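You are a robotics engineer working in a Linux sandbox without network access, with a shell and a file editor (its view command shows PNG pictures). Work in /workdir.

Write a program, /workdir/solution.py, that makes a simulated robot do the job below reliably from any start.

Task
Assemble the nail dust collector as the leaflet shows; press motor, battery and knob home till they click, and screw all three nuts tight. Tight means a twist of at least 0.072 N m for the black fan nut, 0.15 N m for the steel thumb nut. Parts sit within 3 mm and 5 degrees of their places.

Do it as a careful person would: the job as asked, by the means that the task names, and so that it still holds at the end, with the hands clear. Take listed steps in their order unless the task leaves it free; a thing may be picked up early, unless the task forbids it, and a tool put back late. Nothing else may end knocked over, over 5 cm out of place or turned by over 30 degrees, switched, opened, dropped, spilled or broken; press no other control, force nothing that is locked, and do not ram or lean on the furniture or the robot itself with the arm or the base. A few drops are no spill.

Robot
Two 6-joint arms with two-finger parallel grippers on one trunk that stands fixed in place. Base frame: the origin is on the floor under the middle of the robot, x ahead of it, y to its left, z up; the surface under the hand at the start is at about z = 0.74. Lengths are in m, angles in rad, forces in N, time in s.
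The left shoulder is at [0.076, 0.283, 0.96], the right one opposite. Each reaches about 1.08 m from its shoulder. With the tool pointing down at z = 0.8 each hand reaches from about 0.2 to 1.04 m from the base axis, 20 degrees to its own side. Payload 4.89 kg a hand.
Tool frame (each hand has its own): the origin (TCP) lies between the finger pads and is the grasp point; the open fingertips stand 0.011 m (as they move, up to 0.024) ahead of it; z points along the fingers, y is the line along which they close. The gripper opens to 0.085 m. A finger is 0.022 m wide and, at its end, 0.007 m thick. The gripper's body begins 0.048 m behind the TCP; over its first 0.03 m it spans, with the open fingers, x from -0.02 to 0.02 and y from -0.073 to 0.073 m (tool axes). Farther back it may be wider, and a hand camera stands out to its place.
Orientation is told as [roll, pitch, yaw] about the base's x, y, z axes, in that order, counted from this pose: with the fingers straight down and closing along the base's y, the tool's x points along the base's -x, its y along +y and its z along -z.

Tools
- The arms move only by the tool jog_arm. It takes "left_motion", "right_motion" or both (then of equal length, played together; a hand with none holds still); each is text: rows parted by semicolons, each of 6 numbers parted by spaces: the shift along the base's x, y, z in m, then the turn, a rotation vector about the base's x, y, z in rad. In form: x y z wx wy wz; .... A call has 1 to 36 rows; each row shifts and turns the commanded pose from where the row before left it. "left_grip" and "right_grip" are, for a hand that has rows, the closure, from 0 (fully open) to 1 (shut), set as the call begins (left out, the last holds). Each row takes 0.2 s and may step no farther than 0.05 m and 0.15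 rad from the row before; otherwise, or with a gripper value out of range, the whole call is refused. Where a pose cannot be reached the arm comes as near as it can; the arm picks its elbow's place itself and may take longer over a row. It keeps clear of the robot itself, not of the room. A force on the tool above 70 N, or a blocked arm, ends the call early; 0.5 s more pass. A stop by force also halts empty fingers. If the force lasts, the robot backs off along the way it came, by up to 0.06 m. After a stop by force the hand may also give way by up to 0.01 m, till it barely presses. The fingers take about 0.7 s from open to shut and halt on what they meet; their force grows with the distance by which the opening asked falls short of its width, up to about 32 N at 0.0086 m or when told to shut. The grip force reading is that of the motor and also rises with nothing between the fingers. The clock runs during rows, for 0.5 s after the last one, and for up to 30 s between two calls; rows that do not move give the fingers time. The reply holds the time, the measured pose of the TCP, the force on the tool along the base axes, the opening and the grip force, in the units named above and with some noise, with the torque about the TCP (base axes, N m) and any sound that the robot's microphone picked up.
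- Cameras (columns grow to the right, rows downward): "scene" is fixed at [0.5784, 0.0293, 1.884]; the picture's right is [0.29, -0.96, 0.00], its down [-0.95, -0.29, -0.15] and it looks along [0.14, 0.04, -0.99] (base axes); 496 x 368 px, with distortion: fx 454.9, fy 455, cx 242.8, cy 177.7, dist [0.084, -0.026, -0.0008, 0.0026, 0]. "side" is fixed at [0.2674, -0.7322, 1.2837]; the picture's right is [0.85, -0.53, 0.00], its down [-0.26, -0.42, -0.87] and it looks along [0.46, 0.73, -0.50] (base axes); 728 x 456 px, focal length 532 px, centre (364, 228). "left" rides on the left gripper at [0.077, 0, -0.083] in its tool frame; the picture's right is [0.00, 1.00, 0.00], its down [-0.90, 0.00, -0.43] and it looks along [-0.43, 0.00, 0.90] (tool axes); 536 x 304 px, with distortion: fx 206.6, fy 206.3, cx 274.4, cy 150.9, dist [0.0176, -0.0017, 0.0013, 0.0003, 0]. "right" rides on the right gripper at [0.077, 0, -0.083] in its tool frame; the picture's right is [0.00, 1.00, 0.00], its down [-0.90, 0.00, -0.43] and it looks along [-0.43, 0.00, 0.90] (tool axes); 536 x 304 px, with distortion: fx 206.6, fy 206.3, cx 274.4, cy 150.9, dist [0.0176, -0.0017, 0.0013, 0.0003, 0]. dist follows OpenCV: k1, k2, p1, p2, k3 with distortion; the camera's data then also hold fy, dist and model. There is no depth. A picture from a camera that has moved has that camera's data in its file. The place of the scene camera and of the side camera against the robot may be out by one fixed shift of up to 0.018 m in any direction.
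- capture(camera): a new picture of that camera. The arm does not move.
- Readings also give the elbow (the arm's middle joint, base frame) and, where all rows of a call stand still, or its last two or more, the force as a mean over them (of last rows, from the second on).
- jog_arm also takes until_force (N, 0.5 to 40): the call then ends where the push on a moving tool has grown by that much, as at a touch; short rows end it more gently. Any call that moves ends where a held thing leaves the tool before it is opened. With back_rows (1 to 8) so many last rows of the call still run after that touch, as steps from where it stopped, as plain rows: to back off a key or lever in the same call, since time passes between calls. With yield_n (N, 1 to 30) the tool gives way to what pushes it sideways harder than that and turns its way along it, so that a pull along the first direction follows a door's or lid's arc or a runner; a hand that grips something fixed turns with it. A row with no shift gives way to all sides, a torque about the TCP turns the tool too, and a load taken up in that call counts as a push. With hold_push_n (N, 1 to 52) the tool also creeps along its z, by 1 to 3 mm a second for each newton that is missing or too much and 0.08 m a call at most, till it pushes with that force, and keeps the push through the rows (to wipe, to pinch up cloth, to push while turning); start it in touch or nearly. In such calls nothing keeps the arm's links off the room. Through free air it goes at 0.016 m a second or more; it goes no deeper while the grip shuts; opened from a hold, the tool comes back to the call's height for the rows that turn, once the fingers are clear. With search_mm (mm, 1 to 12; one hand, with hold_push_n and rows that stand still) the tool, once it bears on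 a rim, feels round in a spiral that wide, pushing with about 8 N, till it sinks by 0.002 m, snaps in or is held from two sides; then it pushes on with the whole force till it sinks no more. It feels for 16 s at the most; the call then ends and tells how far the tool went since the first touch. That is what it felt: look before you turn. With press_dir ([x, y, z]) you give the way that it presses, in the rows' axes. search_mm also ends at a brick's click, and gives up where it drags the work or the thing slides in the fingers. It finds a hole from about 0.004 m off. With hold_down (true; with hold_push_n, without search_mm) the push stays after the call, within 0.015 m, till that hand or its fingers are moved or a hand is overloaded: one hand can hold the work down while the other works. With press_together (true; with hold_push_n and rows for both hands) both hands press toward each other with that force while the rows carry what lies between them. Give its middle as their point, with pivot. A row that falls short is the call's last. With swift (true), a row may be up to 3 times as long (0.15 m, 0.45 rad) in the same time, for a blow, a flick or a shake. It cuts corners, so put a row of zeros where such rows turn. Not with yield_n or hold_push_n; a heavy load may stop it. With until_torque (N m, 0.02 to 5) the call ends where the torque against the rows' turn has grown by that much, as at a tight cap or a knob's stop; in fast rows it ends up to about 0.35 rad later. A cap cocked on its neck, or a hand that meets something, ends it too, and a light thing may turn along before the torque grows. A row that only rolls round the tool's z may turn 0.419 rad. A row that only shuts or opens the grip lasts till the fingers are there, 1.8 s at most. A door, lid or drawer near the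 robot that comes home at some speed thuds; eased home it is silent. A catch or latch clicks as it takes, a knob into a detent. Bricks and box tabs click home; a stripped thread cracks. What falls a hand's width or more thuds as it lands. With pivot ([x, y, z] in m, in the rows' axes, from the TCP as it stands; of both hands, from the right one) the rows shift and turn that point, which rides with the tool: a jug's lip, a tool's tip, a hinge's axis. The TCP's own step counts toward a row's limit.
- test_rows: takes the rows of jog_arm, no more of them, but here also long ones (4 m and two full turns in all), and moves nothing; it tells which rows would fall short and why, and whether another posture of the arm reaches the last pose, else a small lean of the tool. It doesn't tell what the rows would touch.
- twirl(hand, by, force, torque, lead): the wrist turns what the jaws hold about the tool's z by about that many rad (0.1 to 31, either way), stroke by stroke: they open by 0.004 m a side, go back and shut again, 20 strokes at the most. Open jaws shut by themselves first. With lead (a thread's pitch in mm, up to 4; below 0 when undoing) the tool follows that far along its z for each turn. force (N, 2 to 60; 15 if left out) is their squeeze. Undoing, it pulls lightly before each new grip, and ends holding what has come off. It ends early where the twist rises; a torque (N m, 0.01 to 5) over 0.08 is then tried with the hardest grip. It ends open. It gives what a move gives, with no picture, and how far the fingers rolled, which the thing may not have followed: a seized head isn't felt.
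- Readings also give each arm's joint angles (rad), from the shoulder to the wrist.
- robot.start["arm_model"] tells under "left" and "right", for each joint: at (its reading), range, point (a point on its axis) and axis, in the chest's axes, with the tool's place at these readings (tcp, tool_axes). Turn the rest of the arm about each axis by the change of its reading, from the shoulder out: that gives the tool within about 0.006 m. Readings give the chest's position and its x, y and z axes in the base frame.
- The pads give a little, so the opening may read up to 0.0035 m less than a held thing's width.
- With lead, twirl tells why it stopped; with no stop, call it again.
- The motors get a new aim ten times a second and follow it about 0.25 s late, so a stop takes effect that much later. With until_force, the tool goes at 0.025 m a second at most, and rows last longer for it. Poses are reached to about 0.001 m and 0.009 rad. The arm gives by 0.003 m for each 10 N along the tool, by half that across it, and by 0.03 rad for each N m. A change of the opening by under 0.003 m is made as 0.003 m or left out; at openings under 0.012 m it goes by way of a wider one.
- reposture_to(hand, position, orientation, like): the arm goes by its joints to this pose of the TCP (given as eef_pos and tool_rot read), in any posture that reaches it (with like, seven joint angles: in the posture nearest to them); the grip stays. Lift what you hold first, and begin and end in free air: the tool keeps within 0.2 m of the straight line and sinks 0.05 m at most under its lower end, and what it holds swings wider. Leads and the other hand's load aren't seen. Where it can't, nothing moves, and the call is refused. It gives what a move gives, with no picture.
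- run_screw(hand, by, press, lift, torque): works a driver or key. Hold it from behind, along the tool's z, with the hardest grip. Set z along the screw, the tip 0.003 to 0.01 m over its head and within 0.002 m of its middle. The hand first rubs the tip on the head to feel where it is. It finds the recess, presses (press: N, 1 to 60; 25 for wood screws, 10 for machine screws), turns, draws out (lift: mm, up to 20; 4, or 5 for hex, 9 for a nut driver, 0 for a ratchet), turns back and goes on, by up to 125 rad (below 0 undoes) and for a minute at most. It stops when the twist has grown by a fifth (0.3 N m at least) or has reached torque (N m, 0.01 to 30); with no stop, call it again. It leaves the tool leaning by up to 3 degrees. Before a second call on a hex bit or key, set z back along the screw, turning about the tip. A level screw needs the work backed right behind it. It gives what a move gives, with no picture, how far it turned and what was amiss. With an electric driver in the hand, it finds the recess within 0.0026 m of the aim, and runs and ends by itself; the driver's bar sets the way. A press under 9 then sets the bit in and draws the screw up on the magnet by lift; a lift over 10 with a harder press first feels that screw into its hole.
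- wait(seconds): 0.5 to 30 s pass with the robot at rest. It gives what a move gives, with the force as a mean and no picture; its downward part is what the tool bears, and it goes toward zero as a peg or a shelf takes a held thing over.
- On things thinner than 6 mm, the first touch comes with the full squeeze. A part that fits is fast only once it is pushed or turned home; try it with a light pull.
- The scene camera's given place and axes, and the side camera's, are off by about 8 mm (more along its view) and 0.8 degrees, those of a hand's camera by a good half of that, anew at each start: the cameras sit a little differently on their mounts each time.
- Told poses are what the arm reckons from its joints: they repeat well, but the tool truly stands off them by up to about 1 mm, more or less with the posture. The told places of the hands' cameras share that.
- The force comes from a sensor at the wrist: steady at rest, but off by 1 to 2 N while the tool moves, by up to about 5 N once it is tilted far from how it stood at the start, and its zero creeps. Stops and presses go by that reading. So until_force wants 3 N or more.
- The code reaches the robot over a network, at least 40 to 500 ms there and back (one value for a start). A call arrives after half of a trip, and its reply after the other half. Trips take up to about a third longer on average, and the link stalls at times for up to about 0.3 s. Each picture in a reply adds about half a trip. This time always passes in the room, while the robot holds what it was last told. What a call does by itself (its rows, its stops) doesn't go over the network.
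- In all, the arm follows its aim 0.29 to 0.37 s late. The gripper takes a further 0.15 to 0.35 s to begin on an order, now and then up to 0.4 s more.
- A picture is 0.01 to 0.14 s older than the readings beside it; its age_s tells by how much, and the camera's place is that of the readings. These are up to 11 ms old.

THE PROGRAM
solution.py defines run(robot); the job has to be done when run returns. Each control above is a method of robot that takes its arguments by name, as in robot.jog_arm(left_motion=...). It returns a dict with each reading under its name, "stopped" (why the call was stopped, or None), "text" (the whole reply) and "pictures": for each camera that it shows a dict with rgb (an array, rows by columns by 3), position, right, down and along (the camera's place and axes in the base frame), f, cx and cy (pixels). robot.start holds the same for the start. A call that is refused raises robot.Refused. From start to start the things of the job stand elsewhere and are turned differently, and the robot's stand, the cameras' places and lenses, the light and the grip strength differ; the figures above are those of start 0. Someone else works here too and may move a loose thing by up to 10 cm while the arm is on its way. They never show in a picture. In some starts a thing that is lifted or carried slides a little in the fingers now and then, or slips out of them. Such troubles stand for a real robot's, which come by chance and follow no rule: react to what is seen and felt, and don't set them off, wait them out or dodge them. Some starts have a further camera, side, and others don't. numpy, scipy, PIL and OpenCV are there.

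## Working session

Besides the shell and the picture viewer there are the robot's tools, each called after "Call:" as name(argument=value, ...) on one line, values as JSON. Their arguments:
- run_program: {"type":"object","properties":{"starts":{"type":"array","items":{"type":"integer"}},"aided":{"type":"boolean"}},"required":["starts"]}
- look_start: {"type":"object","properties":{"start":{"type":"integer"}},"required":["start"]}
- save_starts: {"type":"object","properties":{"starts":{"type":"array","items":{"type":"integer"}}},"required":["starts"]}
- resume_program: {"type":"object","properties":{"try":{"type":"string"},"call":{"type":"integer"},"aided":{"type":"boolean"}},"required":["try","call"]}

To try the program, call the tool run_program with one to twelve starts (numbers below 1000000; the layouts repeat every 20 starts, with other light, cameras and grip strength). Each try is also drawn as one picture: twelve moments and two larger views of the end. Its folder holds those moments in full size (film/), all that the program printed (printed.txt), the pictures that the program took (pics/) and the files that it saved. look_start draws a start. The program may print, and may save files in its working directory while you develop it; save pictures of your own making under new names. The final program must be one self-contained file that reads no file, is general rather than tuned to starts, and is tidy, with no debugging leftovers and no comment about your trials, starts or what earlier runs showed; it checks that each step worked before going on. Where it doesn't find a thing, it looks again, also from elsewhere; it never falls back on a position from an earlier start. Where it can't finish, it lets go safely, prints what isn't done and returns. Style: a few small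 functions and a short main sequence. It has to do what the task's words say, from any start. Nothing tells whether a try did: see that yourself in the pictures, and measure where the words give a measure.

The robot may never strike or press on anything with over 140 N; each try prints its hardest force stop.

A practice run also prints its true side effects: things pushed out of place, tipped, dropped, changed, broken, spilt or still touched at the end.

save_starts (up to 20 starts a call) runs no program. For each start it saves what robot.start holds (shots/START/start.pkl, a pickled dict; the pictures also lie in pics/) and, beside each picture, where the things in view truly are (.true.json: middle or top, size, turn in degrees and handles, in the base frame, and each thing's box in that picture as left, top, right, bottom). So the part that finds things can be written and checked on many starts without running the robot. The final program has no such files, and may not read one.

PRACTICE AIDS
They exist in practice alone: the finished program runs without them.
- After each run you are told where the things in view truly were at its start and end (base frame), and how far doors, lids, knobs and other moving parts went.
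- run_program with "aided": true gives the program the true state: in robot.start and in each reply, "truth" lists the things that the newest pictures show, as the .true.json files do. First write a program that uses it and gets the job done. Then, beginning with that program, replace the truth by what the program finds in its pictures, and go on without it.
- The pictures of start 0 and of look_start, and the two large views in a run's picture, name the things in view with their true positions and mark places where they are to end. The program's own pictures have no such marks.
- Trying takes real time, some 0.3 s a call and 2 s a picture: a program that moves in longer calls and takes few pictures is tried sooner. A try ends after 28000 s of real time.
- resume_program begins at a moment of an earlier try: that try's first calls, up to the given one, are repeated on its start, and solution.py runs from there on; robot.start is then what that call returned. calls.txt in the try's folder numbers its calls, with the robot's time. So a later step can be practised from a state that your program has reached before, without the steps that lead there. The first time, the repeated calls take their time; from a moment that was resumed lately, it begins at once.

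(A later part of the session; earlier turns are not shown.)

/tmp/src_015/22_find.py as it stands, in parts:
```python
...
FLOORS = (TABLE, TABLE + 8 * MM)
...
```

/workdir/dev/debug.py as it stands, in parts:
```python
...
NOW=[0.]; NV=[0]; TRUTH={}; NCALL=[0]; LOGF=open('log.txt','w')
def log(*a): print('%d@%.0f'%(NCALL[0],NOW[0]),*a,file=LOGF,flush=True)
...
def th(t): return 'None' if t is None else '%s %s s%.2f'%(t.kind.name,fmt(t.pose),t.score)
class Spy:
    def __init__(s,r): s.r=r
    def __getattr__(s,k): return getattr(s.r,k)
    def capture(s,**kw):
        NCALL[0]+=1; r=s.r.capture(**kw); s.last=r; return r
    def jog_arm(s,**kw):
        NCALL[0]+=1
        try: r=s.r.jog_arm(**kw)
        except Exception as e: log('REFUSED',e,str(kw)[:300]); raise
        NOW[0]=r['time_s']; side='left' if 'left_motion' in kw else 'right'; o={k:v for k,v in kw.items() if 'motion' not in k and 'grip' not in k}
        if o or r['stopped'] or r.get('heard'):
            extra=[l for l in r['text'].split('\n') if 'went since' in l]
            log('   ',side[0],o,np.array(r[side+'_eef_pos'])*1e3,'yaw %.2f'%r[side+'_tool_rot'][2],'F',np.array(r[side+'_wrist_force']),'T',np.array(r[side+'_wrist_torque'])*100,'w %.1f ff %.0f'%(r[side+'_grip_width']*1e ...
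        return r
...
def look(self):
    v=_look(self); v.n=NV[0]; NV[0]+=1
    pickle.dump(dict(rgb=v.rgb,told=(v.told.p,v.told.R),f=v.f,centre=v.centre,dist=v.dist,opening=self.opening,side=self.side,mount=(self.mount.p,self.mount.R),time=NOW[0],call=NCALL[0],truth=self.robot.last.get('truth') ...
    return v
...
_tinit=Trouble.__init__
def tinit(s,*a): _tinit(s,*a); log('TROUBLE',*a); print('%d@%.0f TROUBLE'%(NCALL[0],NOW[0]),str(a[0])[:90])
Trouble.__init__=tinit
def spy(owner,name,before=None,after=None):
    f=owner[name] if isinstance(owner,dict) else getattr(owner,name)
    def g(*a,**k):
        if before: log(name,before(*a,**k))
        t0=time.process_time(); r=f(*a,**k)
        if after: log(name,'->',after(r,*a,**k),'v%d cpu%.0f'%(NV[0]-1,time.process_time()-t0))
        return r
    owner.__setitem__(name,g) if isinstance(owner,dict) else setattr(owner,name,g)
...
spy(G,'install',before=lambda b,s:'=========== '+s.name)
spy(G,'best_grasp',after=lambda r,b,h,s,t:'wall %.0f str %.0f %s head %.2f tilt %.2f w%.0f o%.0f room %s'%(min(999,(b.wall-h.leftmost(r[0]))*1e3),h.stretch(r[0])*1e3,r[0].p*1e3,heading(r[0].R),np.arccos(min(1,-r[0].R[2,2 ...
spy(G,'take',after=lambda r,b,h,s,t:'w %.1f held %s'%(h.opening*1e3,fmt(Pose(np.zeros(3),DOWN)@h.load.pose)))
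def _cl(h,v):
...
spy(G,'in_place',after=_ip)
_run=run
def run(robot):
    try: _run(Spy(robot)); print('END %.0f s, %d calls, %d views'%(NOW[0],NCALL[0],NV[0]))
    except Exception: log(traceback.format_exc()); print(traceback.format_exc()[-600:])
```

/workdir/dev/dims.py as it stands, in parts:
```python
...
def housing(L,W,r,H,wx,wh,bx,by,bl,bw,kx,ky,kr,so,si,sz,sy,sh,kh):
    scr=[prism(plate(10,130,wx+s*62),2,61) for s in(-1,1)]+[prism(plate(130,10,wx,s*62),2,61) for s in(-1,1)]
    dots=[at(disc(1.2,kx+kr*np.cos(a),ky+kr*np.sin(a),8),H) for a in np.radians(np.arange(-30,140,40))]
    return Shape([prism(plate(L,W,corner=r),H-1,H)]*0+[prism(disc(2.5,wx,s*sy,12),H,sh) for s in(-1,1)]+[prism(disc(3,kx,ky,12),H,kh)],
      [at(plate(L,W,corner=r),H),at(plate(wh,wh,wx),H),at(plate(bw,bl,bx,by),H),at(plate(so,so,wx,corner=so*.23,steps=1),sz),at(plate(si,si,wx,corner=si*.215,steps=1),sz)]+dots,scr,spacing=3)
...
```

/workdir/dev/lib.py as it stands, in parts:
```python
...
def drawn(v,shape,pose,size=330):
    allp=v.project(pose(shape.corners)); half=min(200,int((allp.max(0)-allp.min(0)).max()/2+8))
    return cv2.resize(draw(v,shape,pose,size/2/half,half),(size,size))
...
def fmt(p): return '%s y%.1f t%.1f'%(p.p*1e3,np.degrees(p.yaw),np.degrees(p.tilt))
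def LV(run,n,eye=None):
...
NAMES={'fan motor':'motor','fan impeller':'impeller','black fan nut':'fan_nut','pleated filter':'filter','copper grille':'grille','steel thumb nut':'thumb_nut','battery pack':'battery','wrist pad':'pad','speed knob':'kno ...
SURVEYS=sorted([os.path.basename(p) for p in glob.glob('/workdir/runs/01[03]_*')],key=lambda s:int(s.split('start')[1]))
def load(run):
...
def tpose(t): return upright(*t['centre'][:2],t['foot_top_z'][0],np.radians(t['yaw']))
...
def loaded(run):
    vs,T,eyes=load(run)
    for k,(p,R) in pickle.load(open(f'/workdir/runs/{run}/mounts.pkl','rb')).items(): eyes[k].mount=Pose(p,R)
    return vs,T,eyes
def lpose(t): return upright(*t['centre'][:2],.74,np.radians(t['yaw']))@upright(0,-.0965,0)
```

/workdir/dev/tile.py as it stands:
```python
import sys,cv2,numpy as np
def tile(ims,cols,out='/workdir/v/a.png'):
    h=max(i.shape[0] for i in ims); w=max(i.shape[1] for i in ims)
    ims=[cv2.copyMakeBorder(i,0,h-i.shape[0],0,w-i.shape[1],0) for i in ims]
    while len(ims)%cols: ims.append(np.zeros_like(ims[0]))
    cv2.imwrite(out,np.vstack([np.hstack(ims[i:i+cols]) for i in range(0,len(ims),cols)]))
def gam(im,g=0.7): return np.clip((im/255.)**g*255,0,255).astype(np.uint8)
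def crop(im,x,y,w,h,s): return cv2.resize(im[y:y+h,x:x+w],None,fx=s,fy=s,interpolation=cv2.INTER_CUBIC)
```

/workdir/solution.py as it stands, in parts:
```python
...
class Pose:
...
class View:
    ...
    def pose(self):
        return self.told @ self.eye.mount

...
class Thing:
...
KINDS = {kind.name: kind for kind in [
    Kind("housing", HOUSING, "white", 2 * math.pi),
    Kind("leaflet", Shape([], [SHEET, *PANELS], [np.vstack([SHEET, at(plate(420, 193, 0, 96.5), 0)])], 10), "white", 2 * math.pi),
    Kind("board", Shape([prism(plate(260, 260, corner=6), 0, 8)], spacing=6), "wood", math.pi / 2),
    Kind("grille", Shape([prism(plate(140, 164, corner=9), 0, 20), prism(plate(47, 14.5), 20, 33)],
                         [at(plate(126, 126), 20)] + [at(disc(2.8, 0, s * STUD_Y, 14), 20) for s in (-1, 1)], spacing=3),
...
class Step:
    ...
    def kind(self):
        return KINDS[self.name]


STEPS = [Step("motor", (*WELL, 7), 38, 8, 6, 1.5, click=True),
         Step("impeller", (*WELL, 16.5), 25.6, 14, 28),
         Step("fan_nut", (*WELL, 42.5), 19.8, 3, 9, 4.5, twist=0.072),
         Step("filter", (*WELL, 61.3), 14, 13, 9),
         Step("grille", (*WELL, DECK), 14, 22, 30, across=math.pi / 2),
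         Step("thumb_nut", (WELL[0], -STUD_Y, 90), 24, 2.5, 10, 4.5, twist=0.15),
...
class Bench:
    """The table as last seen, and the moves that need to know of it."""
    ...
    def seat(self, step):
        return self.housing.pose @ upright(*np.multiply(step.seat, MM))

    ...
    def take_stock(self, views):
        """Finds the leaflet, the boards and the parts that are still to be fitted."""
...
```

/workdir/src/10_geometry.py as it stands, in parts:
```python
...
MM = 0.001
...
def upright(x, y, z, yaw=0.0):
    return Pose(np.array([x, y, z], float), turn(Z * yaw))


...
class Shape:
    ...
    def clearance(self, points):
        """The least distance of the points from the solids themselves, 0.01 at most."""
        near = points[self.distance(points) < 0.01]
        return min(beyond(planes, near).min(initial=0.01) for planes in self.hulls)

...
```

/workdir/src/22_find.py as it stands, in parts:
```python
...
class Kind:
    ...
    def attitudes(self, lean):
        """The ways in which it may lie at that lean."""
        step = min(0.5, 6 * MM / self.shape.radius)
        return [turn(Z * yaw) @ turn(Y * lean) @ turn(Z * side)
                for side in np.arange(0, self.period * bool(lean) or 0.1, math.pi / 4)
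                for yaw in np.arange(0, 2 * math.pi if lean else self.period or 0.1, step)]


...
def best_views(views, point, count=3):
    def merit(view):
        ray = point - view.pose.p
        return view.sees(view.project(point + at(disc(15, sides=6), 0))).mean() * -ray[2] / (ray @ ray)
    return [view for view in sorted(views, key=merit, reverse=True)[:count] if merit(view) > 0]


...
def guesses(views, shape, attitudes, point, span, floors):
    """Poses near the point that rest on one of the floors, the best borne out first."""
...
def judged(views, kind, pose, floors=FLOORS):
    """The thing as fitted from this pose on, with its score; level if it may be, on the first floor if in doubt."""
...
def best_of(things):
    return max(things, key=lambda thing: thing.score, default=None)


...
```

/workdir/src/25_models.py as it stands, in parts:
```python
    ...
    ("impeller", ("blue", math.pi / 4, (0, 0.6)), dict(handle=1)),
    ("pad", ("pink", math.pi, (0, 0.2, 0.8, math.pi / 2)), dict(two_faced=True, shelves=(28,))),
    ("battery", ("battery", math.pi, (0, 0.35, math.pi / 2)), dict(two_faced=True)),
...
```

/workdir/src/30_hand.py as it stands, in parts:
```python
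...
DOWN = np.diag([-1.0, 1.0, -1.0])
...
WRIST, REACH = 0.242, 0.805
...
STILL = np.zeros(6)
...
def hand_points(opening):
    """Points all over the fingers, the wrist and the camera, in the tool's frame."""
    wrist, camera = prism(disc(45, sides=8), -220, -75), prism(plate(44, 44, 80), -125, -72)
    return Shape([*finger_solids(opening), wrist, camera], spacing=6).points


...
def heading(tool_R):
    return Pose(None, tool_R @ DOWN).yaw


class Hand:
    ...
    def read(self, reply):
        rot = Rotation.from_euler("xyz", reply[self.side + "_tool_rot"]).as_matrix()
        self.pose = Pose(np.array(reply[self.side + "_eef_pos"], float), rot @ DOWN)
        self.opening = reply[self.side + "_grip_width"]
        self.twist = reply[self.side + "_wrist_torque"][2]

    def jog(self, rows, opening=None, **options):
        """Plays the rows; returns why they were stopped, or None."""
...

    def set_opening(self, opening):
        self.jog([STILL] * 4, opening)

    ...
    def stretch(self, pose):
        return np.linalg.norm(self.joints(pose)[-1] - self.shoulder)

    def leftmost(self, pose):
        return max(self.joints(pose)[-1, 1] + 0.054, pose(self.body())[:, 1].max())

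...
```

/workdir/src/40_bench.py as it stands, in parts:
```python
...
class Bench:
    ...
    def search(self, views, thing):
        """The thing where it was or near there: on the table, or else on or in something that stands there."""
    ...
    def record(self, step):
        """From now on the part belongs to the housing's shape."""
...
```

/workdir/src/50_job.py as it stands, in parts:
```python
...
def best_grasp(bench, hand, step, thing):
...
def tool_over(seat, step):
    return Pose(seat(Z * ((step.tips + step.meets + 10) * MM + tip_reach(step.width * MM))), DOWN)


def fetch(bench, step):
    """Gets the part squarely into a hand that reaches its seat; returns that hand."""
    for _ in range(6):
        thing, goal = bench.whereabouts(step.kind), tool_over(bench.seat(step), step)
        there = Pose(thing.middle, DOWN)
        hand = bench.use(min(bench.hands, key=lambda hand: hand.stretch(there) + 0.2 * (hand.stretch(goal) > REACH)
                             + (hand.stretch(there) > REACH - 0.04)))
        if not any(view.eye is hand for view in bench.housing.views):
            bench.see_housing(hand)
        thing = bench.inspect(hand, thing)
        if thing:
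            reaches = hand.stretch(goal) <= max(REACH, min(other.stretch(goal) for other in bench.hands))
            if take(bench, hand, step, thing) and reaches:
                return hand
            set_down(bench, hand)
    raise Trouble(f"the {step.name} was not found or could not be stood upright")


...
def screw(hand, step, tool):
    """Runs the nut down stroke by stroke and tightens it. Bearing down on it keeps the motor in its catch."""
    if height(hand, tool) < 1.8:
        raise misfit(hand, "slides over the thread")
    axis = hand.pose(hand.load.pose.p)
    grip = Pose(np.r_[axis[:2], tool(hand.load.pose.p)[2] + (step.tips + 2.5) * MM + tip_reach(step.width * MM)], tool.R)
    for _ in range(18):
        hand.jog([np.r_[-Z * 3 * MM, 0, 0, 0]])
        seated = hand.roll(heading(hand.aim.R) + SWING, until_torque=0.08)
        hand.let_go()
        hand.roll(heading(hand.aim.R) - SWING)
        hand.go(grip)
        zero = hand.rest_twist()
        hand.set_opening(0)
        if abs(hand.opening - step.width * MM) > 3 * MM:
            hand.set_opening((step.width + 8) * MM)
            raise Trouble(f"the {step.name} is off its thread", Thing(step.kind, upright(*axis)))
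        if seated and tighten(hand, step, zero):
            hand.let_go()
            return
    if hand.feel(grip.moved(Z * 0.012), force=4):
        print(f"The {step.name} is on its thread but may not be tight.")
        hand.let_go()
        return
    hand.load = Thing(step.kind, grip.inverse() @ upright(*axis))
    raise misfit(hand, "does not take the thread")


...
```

```bash
cd /workdir && python3 - <<'E'
import re
p='src/30_hand.py'; s=open(p).read()
s=s.replace('''    def set_opening(self, opening):''','''    def rest_twist(self):
        """The twist that the sensor reads while the fingers hold nothing."""
        readings = []
        for _ in range(4):
            self.jog([STILL])
            readings.append(self.twist)
        return np.mean(readings)

    def set_opening(self, opening):''')
open(p,'w').write(s)
p='src/50_job.py'; s=open(p).read()
s=s.replace("        zero = hand.rest_twist()\n","        zero = hand.rest_twist() if seated else 0\n")
open(p,'w').write(s)
p='dev/debug.py'; s=open(p).read()
s=s.replace("opening=self.opening,side=self.side,","opening=self.opening,side=self.side,white=self.white,")
s=s.replace("        NCALL[0]+=1\n        try: r=s.r.jog_arm(**kw)","        NCALL[0]+=1\n        if NOW[0]>CAP[0]: raise Cap()\n        try: r=s.r.jog_arm(**kw)")
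s=s.replace("class Spy:","CAP=[2300]\nclass Cap(BaseException): pass\nclass Spy:")
s=s.replace("def tinit(s,*a): _tinit(s,*a); log('TROUBLE',*a);","def tinit(s,*a): _tinit(s,*a); log('TROUBLE',a[0],*[th(x) for x in a[1:]]);")
a=s.index("spy(G,'best_grasp'"); b=s.index("spy(G,'take'")
s=s[:a]+'''spy(G,'best_grasp',after=lambda r,b,h,s,t:'price %.0f sq %d wall %.0f str %.0f %s head %.2f tilt %.2f w%.0f o%.0f room %s'%(r.price,r.square,min(999,(b.wall-h.leftmost(r.tool))*1e3),h.stretch(r.tool)*1e3,r.tool.p*1e3,heading(r.tool.R),np.arccos(min(1,-r.tool.R[2,2])),r.width*1e3,r.opening*1e3,{x.kind.name:round(float(x.clearance(r.tool(hand_points(r.opening)))*1e3),1) for x in b.fixtures+b.loose if x is not t and x.clearance(r.tool(hand_points(r.opening)))<.01}))
spy(Bench,'search',after=lambda r,b,vs,t:th(r))
'''+s[b:]
s=s.replace("    except Exception: log(traceback.format_exc()); print(traceback.format_exc()[-600:])","    except (Exception,Cap): log(traceback.format_exc()); print(traceback.format_exc()[-600:])")
s=s.replace("_run=run\n",'''def _guard(owner,name):
    f=owner[name] if isinstance(owner,dict) else getattr(owner,name)
    def g(*a,**k):
        try: return f(*a,**k)
        except Trouble: raise
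        except Exception: log(traceback.format_exc()); print(traceback.format_exc()[-700:]); raise
    owner.__setitem__(name,g) if isinstance(owner,dict) else setattr(owner,name,g)
_guard(G,'install'); _guard(G,'draw_near'); _guard(Bench,'get_to_know')
_run=run
''')
open(p,'w').write(s)
E
./mk dev/debug.py && python3 -m pyflakes solution.py 2>&1 | head; 
cat > /tmp/g.py <<'E'
# grasp planning on survey results for some layouts
from lib import *
import time
class R: pass
def bench_for(T):
    r=R(); r.start=pickle.load(open('/workdir/shots/0/start.pkl','rb'))
    b=Bench(r); b.housing=Thing(KINDS['housing'],tpose(T['housing'][0]))
    b.leaflet=Thing(KINDS['leaflet'],lpose(T['leaflet'][0])); b.boards=[Thing(KINDS['board'],tpose(t)) for t in T['board']]
    b.wall=round((np.mean([t['centre'][1] for t in T['board']])+.01)/.05)*.05-.01+.602
    return b
if __name__=='__main__':
  for run in SURVEYS[int(sys.argv[1])::2]:
    vs,T,eyes=loaded(run); b=bench_for(T)
    sv=[v for v in vs if v.tool.p[2]>1.0 and v.tag!='cal']
    b.take_stock(sv); pickle.dump([(t.kind.name,t.pose.p,t.pose.R,t.score) for t in b.loose],open(f'/tmp/stock_{run}.pkl','wb'))
    out=[]; worst=0
    for s in STEPS:
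        ts=[t for t in b.loose if t.kind is s.kind]
        if not ts: out.append(s.name+' MISSING'); continue
        t=ts[0]; goal=tool_over(b.seat(s),s); there=Pose(t.middle,DOWN)
        h=min(b.hands,key=lambda hand: hand.stretch(there)+0.2*(hand.stretch(goal)>REACH)+(hand.stretch(there)>REACH-0.04))
        t0=time.process_time(); g=best_grasp(b,h,s,t); worst=max(worst,time.process_time()-t0); tool=g.tool; wr=(b.wall-h.leftmost(tool))*1e3
        room=min(x.clearance(tool(hand_points(g.opening))) for x in b.fixtures+b.loose if x is not t)*1e3
        tl=np.arccos(min(1,-tool.R[2,2]))
        if not g.square or g.price>20 or wr<25 or h.stretch(tool)>.79 or room<2: out.append('%s/%s t%.0f sq%d p%.0f wall%.0f str%.0f/%.0f tilt%.2f room%.1f'%(s.name,h.side[0],np.degrees(t.pose.tilt),g.square,g.price,min(wr,99),h.stretch(tool)*1e3,h.stretch(goal)*1e3,tl,room))
        b.loose.remove(t)
    print(int(run[-2:])%20,'cpu%.1f'%worst,' | '.join(out),flush=True)
E
export OMP_NUM_THREADS=1 OPENBLAS_NUM_THREADS=1; cat py; (./py /tmp/g.py 0 > /tmp/g0.txt 2>&1 & ./py /tmp/g.py 1 > /tmp/g1.txt 2>&1; wait); cat /tmp/g0.txt /tmp/g1.txt
```

```text
python3.13: No module named pyflakes
#!/bin/bash
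PYTHONPATH=$PYTHONPATH:/workdir/dev:/workdir exec python3 "$@"
0 cpu0.1 
2 cpu0.1 
4 cpu0.1 
6 cpu0.1 
8 cpu1.3 fan_nut/l t28 sq0 p57 wall99 str377/583 tilt0.15 room2.8
10 cpu0.1 
12 cpu0.2 thumb_nut/r t31 sq0 p37 wall99 str240/750 tilt0.55 room1.6
14 cpu0.1 
16 cpu0.1 
18 cpu0.1 thumb_nut/r t0 sq1 p16 wall99 str317/691 tilt0.00 room1.2
1 cpu0.1 
3 cpu1.2 fan_nut/l t25 sq0 p54 wall99 str456/565 tilt0.05 room2.4 | knob/l t45 sq0 p48 wall57 str430/599 tilt0.05 room2.4
5 cpu0.6 thumb_nut/r t29 sq0 p47 wall99 str291/765 tilt0.55 room1.7 | battery/r t86 sq0 p31 wall99 str191/659 tilt0.55 room10.0
7 cpu0.5 motor/l t15 sq0 p35 wall14 str363/572 tilt0.06 room8.0 | thumb_nut/r t19 sq0 p42 wall99 str336/576 tilt0.05 room2.6
9 cpu2.0 fan_nut/l t27 sq0 p144 wall15 str474/659 tilt0.05 room0.5 | filter/l t6 sq0 p29 wall19 str659/665 tilt0.05 room10.0 | thumb_nut/r t30 sq0 p40 wall99 str323/624 tilt0.35 room1.4
11 cpu0.1 thumb_nut/r t0 sq1 p28 wall99 str333/657 tilt0.00 room2.4
13 cpu0.1 filter/l t0 sq1 p2 wall24 str610/635 tilt0.00 room10.0
15 cpu0.3 fan_nut/l t84 sq0 p82 wall18 str474/606 tilt0.05 room6.5 | thumb_nut/r t28 sq0 p38 wall99 str400/735 tilt0.35 room1.5
17 cpu0.5 grille/l t0 sq1 p202 wall99 str950/778 tilt0.00 room10.0
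19 cpu0.2 thumb_nut/r t33 sq0 p40 wall99 str344/723 tilt0.35 room1.9
```

```bash
cd /workdir && python3 - <<'E'
p='src/50_job.py'; s=open(p).read()
s=s.replace("""                             + (hand.stretch(there) > REACH - 0.04)))""","""                             + 10 * max(0, hand.stretch(there) - REACH + 0.04)))""")
open(p,'w').write(s)
E
for r in 47 57 62; do echo == $r; grep -n "TROUBLE\|inspect ->" runs/015_start$r/log.txt | cut -c1-150 | head -40; done; cat runs/015_start47/printed.txt | tail -30
```

```text
== 47
20:69@115 inspect -> left motor [541.3 416.3 746.2] y170.8 t16.1 s0.59 v30 cpu1
27:78@132 TROUBLE the motor slipped out
42:128@216 inspect -> left None v54 cpu4
57:175@297 inspect -> right None v77 cpu7
72:222@379 inspect -> left None v100 cpu5
86:247@412 TROUBLE the motor was not found or could not be stood upright
88:272@473 inspect -> left None v123 cpu4
103:319@568 inspect -> right None v146 cpu6
118:366@663 inspect -> left None v169 cpu5
132:410@752 inspect -> left None v190 cpu4
133:410@752 TROUBLE the motor was not found or could not be stood upright
148:447@824 inspect -> right motor [ 769.2 -179.   758.1] y6.0 t89.1 s0.34 v207 cpu2
150:450@830 TROUBLE the motor is not where it was
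152:475@881 inspect -> right None v219 cpu2
166:519@970 inspect -> right None v240 cpu7
181:566@1064 inspect -> left None v263 cpu5
196:613@1158 inspect -> right None v286 cpu6
197:613@1158 TROUBLE the motor was not found or could not be stood upright
212:663@1256 inspect -> right None v309 cpu5
227:710@1348 inspect -> left None v332 cpu4
242:757@1444 inspect -> right None v355 cpu6
256:782@1481 TROUBLE the motor was not found or could not be stood upright
257:782@1481 TROUBLE the motor was not found or could not be stood upright
== 57
22:80@130 inspect -> left motor [798.5 401.4 748.3] y-0.9 t0.0 s0.68 v32 cpu0
34:108@178 inspect -> left impeller [918.3 240.3 748.2] y27.1 t0.0 s0.74 v39 cpu0
45:135@225 inspect -> left fan_nut [793.4 331.8 748. ] y-156.7 t0.0 s0.79 v46 cpu0
50:145@243 TROUBLE the fan_nut slipped out
63:183@297 inspect -> left fan_nut [798.8 282.2 748. ] y-129.3 t0.0 s0.82 v64 cpu0
68:193@315 TROUBLE the fan_nut slipped out
81:231@370 inspect -> left fan_nut [805.1 152.5 740. ] y84.2 t0.0 s0.48 v82 cpu1
84:236@379 TROUBLE the fingers met something on their way to the fan_nut
86:249@402 inspect -> left fan_nut [805.3 152.8 740. ] y112.7 t0.0 s0.49 v88 cpu1
89:254@411 TROUBLE the fingers met something on their way to the fan_nut
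91:267@434 inspect -> left fan_nut [805.4 152.3 740. ] y113.2 t0.0 s0.49 v94 cpu113
94:272@443 TROUBLE the fingers met something on their way to the fan_nut
96:285@469 inspect -> left fan_nut [805.3 152.8 740. ] y-2.0 t0.0 s0.51 v100 cpu1
99:290@480 TROUBLE the fingers met something on their way to the fan_nut
100:290@480 TROUBLE the fingers met something on their way to the fan_nut
== 62
20:69@118 inspect -> left motor [554.6 372.5 748. ] y45.7 t0.0 s0.65 v30 cpu0
24:77@132 TROUBLE stopped in row 5 (left hand): the held thing left the tool; the commanded pose is now the measured one
25:78@134 TROUBLE the motor slipped out
40:117@199 inspect -> left motor [528.2 374.3 748.1] y-39.1 t0.0 s0.65 v48 cpu0
52:145@251 inspect -> left impeller [685.1 213.1 748. ] y0.6 t0.0 s0.71 v55 cpu0
63:172@302 inspect -> left fan_nut [606.4 238.5 748. ] y-127.8 t0.0 s0.74 v62 cpu0
68:184@324 TROUBLE the fan_nut has shifted in the fingers
73:204@367 inspect -> right fan_nut [405.7   0.4 740. ] y-138.1 t0.0 s0.83 v69 cpu0
98:294@597 inspect -> left filter [668.4 384.2 748.1] y76.5 t0.1 s0.81 v78 cpu0
109:326@665 inspect -> right grille [ 662.9 -250.2  747.4] y90.0 t0.1 s0.71 v87 cpu0
119:353@724 inspect -> right thumb_nut [ 456.5 -313.1  740. ] y-129.3 t0.0 s0.65 v94 cpu0
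123:361@739 TROUBLE the thumb_nut slipped out
125:374@766 inspect -> right thumb_nut [ 448.2 -237.1  739.9] y-0.3 t0.0 s0.66 v100 cpu0
153:481@1000 inspect -> right thumb_nut [ 454.7 -311.8  740. ] y-160.2 t0.0 s0.59 v119 cpu1
158:490@1020 TROUBLE the thumb_nut slipped out
167:528@1089 inspect -> right thumb_nut [ 443.1 -159.   740. ] y-131.7 t0.0 s0.70 v137 cpu0
192:640@1362 TROUBLE the thumb_nut does not get tight
197:660@1410 inspect -> left thumb_nut [407.2   0.1 740. ] y-132.7 t0.0 s0.68 v144 cpu0
223:773@1689 TROUBLE the thumb_nut does not get tight
228:793@1737 inspect -> right thumb_nut [407.3  -0.6 740. ] y-133.1 t0.0 s0.74 v151 cpu0
253:905@2009 TROUBLE the thumb_nut does not get tight
258:925@2057 inspect -> left thumb_nut [406.4  -0.7 740.1] y-133.6 t0.0 s0.69 v158 cpu0
284:1038@2339 TROUBLE the thumb_nut does not get tight
289:1058@2386 inspect -> right thumb_nut [405.3  -0.6 740. ] y-134.0 t0.0 s0.74 v165 cpu0
293:1066@2402 TROUBLE the thumb_nut slipped out
294:1066@2402 TROUBLE the thumb_nut slipped out
78@132 TROUBLE the motor slipped out
247@412 TROUBLE the motor was not found or could not be stood upright
410@752 TROUBLE the motor was not found or could not be stood upright
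450@830 TROUBLE the motor is not where it was
613@1158 TROUBLE the motor was not found or could not be stood upright
782@1481 TROUBLE the motor was not found or could not be stood upright
782@1481 TROUBLE the motor was not found or could not be stood upright
Stopped: the motor was not found or could not be stood upright. Not fitted: motor, impeller, fan_nut, filter, grille, thumb_nut, thumb_nut, battery, pad, knob
END 1495 s, 784 calls, 368 views
```

```bash
cd /workdir && cat > /tmp/o.py <<'E'
from lib import *
import time
sys.path.insert(0,'/tmp')
from g import bench_for
def truth_of(run,upto):
    T={}
    for n in range(upto+1):
        d=pickle.load(open(f'/workdir/runs/{run}/view{n:03d}.pkl','rb'))
        for t in d.get('truth') or []:
            if t['name'] in NAMES:
                k=NAMES[t['name']]; l=T.setdefault(k,[])
                if k in('board','thumb_nut'):
                    if not any(np.linalg.norm(np.array(u['centre'])-t['centre'])<.005 for u in l): l.append(t)
                else: T[k]=[t]
    return T
def case(run,ns,name,guess,done=0,score=0):
    T=truth_of(run,ns[-1]); b=bench_for(T)
    for s in STEPS[:done]: b.record(s)
    eye=None; vs=[]
    for n in ns:
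        v=LV(run,n,eye); eye=v.eye; vs.append(v)
    step=next(s for s in STEPS if s.name==name)
    t0=time.process_time(); r=b.search(vs,Thing(step.kind,upright(*guess,0.85),score))
    print(run,ns,name,fmt(r.pose),'s%.2f'%r.score,'cpu%.1f'%(time.process_time()-t0),'true',[(t['centre'],t.get('tilt')) for t in T[name]])
    h=next(h for h in b.hands if h.side==vs[0].side)
    b.loose=[r]; t0=time.process_time()
    try:
        g=best_grasp(b,h,step,r); print('   grasp p%.0f sq%d'%(g.price,g.square),g.tool.p*1e3,'head %.2f tilt %.2f'%(heading(g.tool.R),np.arccos(min(1,-g.tool.R[2,2]))),'w%.0f o%.0f'%(g.width*1e3,g.opening*1e3),'room %.1f'%(b.housing.clearance(g.tool(hand_points(g.opening)))*1e3),'cpu%.1f'%(time.process_time()-t0))
    except Trouble as e: print('   ',e)
    return [drawn(v,step.kind.shape,r.pose) for v in vs]
if __name__=='__main__':
    ims=[]
    ims+=case('015_start47',[32,33,34],'motor',(0.552,0.473))
    ims+=case('015_start57',[80,81,82],'fan_nut',(0.805,0.152),2)
    ims+=case('015_start62',[135,136,137],'thumb_nut',(0.443,-0.159),5)
    cv2.imwrite('/workdir/v/a.png',np.vstack([np.hstack(ims[i:i+3]) for i in range(0,len(ims),3)]))
E
export OMP_NUM_THREADS=1 OPENBLAS_NUM_THREADS=1; ./py /tmp/o.py
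```

```text
015_start47 [32, 33, 34] motor [547.9 454.9 764.3] y76.7 t124.3 s0.62 cpu2.0 true [([0.552, 0.473, 0.753], 121)]
   grasp p184 sq0 [550.8 456.3 776.2] head -1.79 tilt 0.22 w38 o54 room 10.0 cpu0.1
015_start57 [80, 81, 82] fan_nut [805.1 152.5 740. ] y85.2 t0.0 s0.48 cpu2.8 true [([0.805, 0.153, 0.747], 0)]
   grasp p43 sq0 [803.8 159.5 767.1] head -1.39 tilt 0.15 w19 o35 room 4.6 cpu1.3
015_start62 [135, 136, 137] thumb_nut [ 443.1 -159.   740. ] y2.6 t0.0 s0.70 cpu0.3 true [([0.448, -0.237, 0.747], 0), ([0.456, -0.313, 0.747], 0), ([0.535, 0.015, 0.864], 0), ([0.534, 0.015, 0.836], 0), ([0.443, -0.159, 0.746], 180)]
   grasp p0 sq1 [ 443.1 -159.   766.3] head 0.05 tilt 0.00 w24 o40 room 10.0 cpu0.1
```

View /workdir/v/a.png

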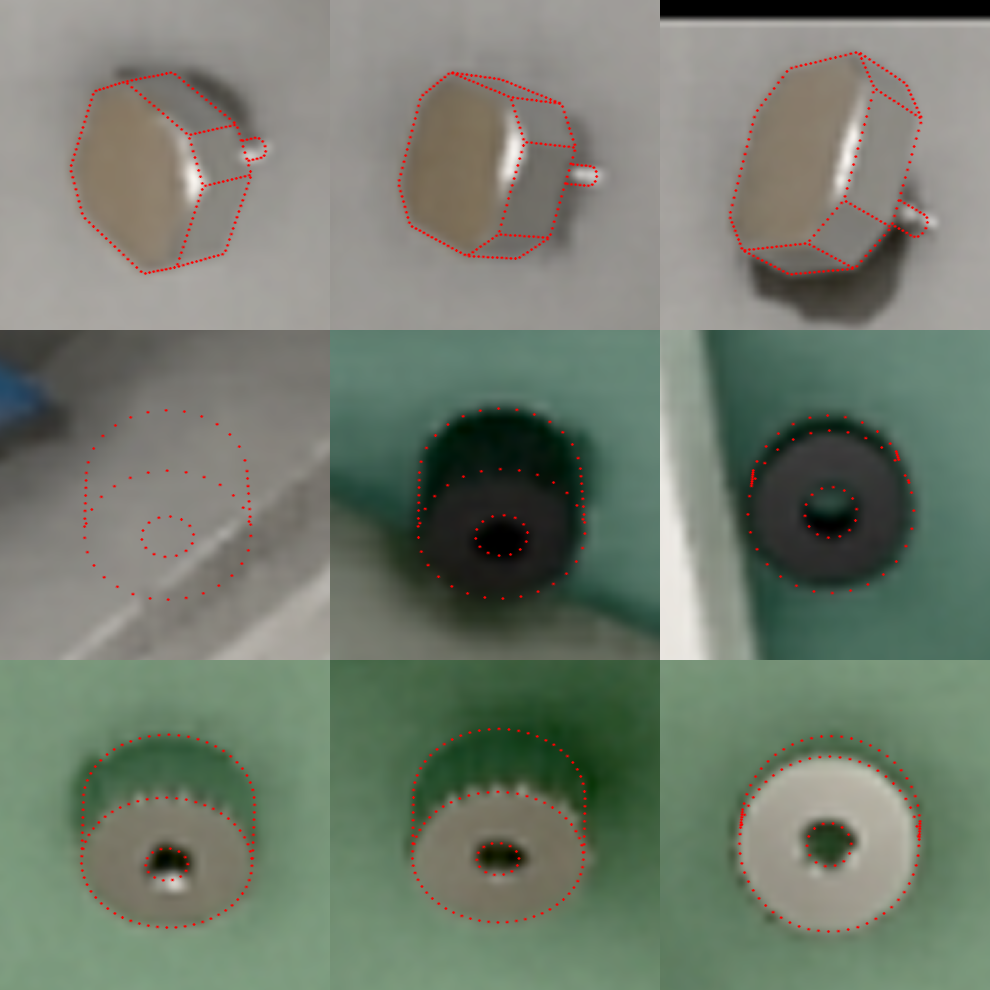

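```bash
cd /workdir && cat /tmp/c.py; cat > /tmp/f.py <<'E'
from lib import *
for run in SURVEYS[int(sys.argv[1])::2]:
    vs,T,eyes=loaded(run); out=[]
    for name in ('pad','battery','knob'):
        k=KINDS[name]; t=T[name][0]; c=np.array(t['centre'])
        near=best_views([v for v in vs if v.tool.p[2]<1.0 and v.tag!='cal'],c)
        res=[]
        for leans in (k.leans,(math.pi,)):
            best=None
            for lean in leans:
                for pose in guesses(near,k.shape,k.attitudes(lean),c,8*MM,FLOORS)[:3]:
                    best=best_of(filter(None,[best,judged(near,k,pose)]))
            res.append('%.2f t%.0f'%(best.score,np.degrees(best.pose.tilt)))
        out.append(name+' '+' / '.join(res))
    print(run[-2:],' | '.join(out),flush=True)
E
export OMP_NUM_THREADS=1 OPENBLAS_NUM_THREADS=1; (./py /tmp/f.py 0 > /tmp/g0.txt 2>&1 & ./py /tmp/f.py 1 > /tmp/g1.txt 2>&1; wait); cat /tmp/g0.txt /tmp/g1.txt
```

```text
from lib import *
import time
cv2.setNumThreads(1)
from collections import defaultdict
res=defaultdict(list); tm=defaultdict(float)
for run in SURVEYS[int(sys.argv[1])::2]:
    vs,T,eyes=loaded(run); H=tpose(T['housing'][0])
    for tag in sorted({v.tag for v in vs}-{'high','cal'}):
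        name=tag[:-1]; k=KINDS[name]
        if name not in sys.argv[2:]: continue
        near=[v for v in vs if v.tag==tag][:3]; c=near[2].pose(Z*.23)
        t=min(T[name],key=lambda t:np.linalg.norm(c-t['centre']))
        taken=[Thing(KINDS['housing'],H),Thing(KINDS['leaflet'],lpose(T['leaflet'][0]))]+[Thing(KINDS[n],tpose(u)) for n,l in T.items() for u in l if u is not t and n not in('housing','leaflet','board')]
        area=np.array(t['centre'][:2])+[[-.15,-.15],[.15,.15]]
        t0=time.time(); th=recognise(near,k,area,taken); tm[name]+=time.time()-t0
        bad=recognise(near,k,area,taken+[Thing(Kind('x',Shape([prism(disc(k.shape.radius*1e3+12),0,60)]),'white'),tpose(t))]) if k.shape.radius<.06 else None
        if not th: res[name].append(run[-2:]+' MISSING'); continue
        d=(th.middle-t['centre'])*1e3
        res[name].append('%s: %.2f%s d%.1f,%.1f t%.0f/%d'%(run[-2:],th.score,'/%.2f'%bad.score if bad else '',np.hypot(*d[:2]),d[2],np.degrees(th.pose.tilt),t['tilt']))
for k,l in res.items(): print(k,'%.1fs'%(tm[k]/10),' | '.join(l))
20 pad 0.55 t0 / 0.51 t177 | battery 0.85 t25 / 0.65 t157 | knob 0.62 t0 / 0.58 t177
22 pad 0.57 t0 / 0.41 t176 | battery 0.97 t0 / 0.83 t180 | knob 0.54 t0 / 0.53 t177
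24 pad 0.61 t0 / 0.43 t177 | battery 0.94 t0 / 0.84 t180 | knob 0.54 t0 / 0.53 t177
26 pad 0.58 t9 / 0.46 t172 | battery 0.81 t14 / 0.50 t180 | knob 0.66 t0 / 0.63 t176
28 pad 0.48 t0 / 0.34 t176 | battery 0.71 t9 / 0.50 t177 | knob 0.53 t0 / 0.52 t177
30 pad 0.55 t11 / 0.44 t175 | battery 0.86 t0 / 0.71 t180 | knob 0.57 t0 / 0.54 t177
32 pad 0.63 t13 / 0.44 t177 | battery 0.73 t14 / 0.44 t177 | knob 0.59 t0 / 0.58 t175
34 pad 0.60 t0 / 0.46 t176 | battery 0.95 t0 / 0.82 t180 | knob 0.56 t0 / 0.49 t178
36 pad 0.56 t0 / 0.43 t178 | battery 0.83 t0 / 0.70 t180 | knob 0.54 t0 / 0.52 t173
38 pad 0.67 t0 / 0.45 t177 | battery 0.82 t13 / 0.45 t175 | knob 0.53 t0 / 0.52 t177
21 pad 0.67 t0 / 0.46 t174 | battery 0.80 t20 / 0.51 t173 | knob 0.60 t0 / 0.55 t177
23 pad 0.61 t0 / 0.45 t175 | battery 0.76 t9 / 0.75 t171 | knob 0.67 t33 / 0.38 t173
25 pad 0.62 t9 / 0.48 t171 | battery 0.63 t89 / 0.34 t180 | knob 0.68 t0 / 0.61 t179
27 pad 0.52 t8 / 0.45 t174 | battery 0.96 t0 / 0.82 t180 | knob 0.57 t0 / 0.51 t174
29 pad 0.61 t10 / 0.51 t173 | battery 0.78 t8 / 0.73 t171 | knob 0.54 t0 / 0.54 t177
31 pad 0.47 t0 / 0.34 t177 | battery 0.68 t0 / 0.58 t178 | knob 0.59 t0 / 0.55 t178
33 pad 0.57 t11 / 0.43 t178 | battery 0.91 t0 / 0.78 t180 | knob 0.61 t0 / 0.59 t177
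35 pad 0.54 t10 / 0.45 t176 | battery 0.62 t7 / 0.65 t174 | knob 0.62 t0 / 0.62 t176
37 pad 0.64 t0 / 0.49 t180 | battery 0.72 t0 / 0.77 t180 | knob 0.58 t0 / 0.54 t177
39 pad 0.54 t12 / 0.35 t176 | battery 0.91 t0 / 0.77 t179 | knob 0.53 t0 / 0.50 t176
```

```bash
cd /workdir && python3 - <<'E'
p='src/25_models.py'; s=open(p).read()
s=s.replace("(0, 0.2, 0.8, math.pi / 2)), dict(two_faced=True, shelves=(28,))","(0, 0.2, 0.8, math.pi / 2, math.pi)), dict(shelves=(28,))")
open(p,'w').write(s)
E
./mk dev/debug.py; cp -r src /tmp/src_016
```

```text
(no output)
```

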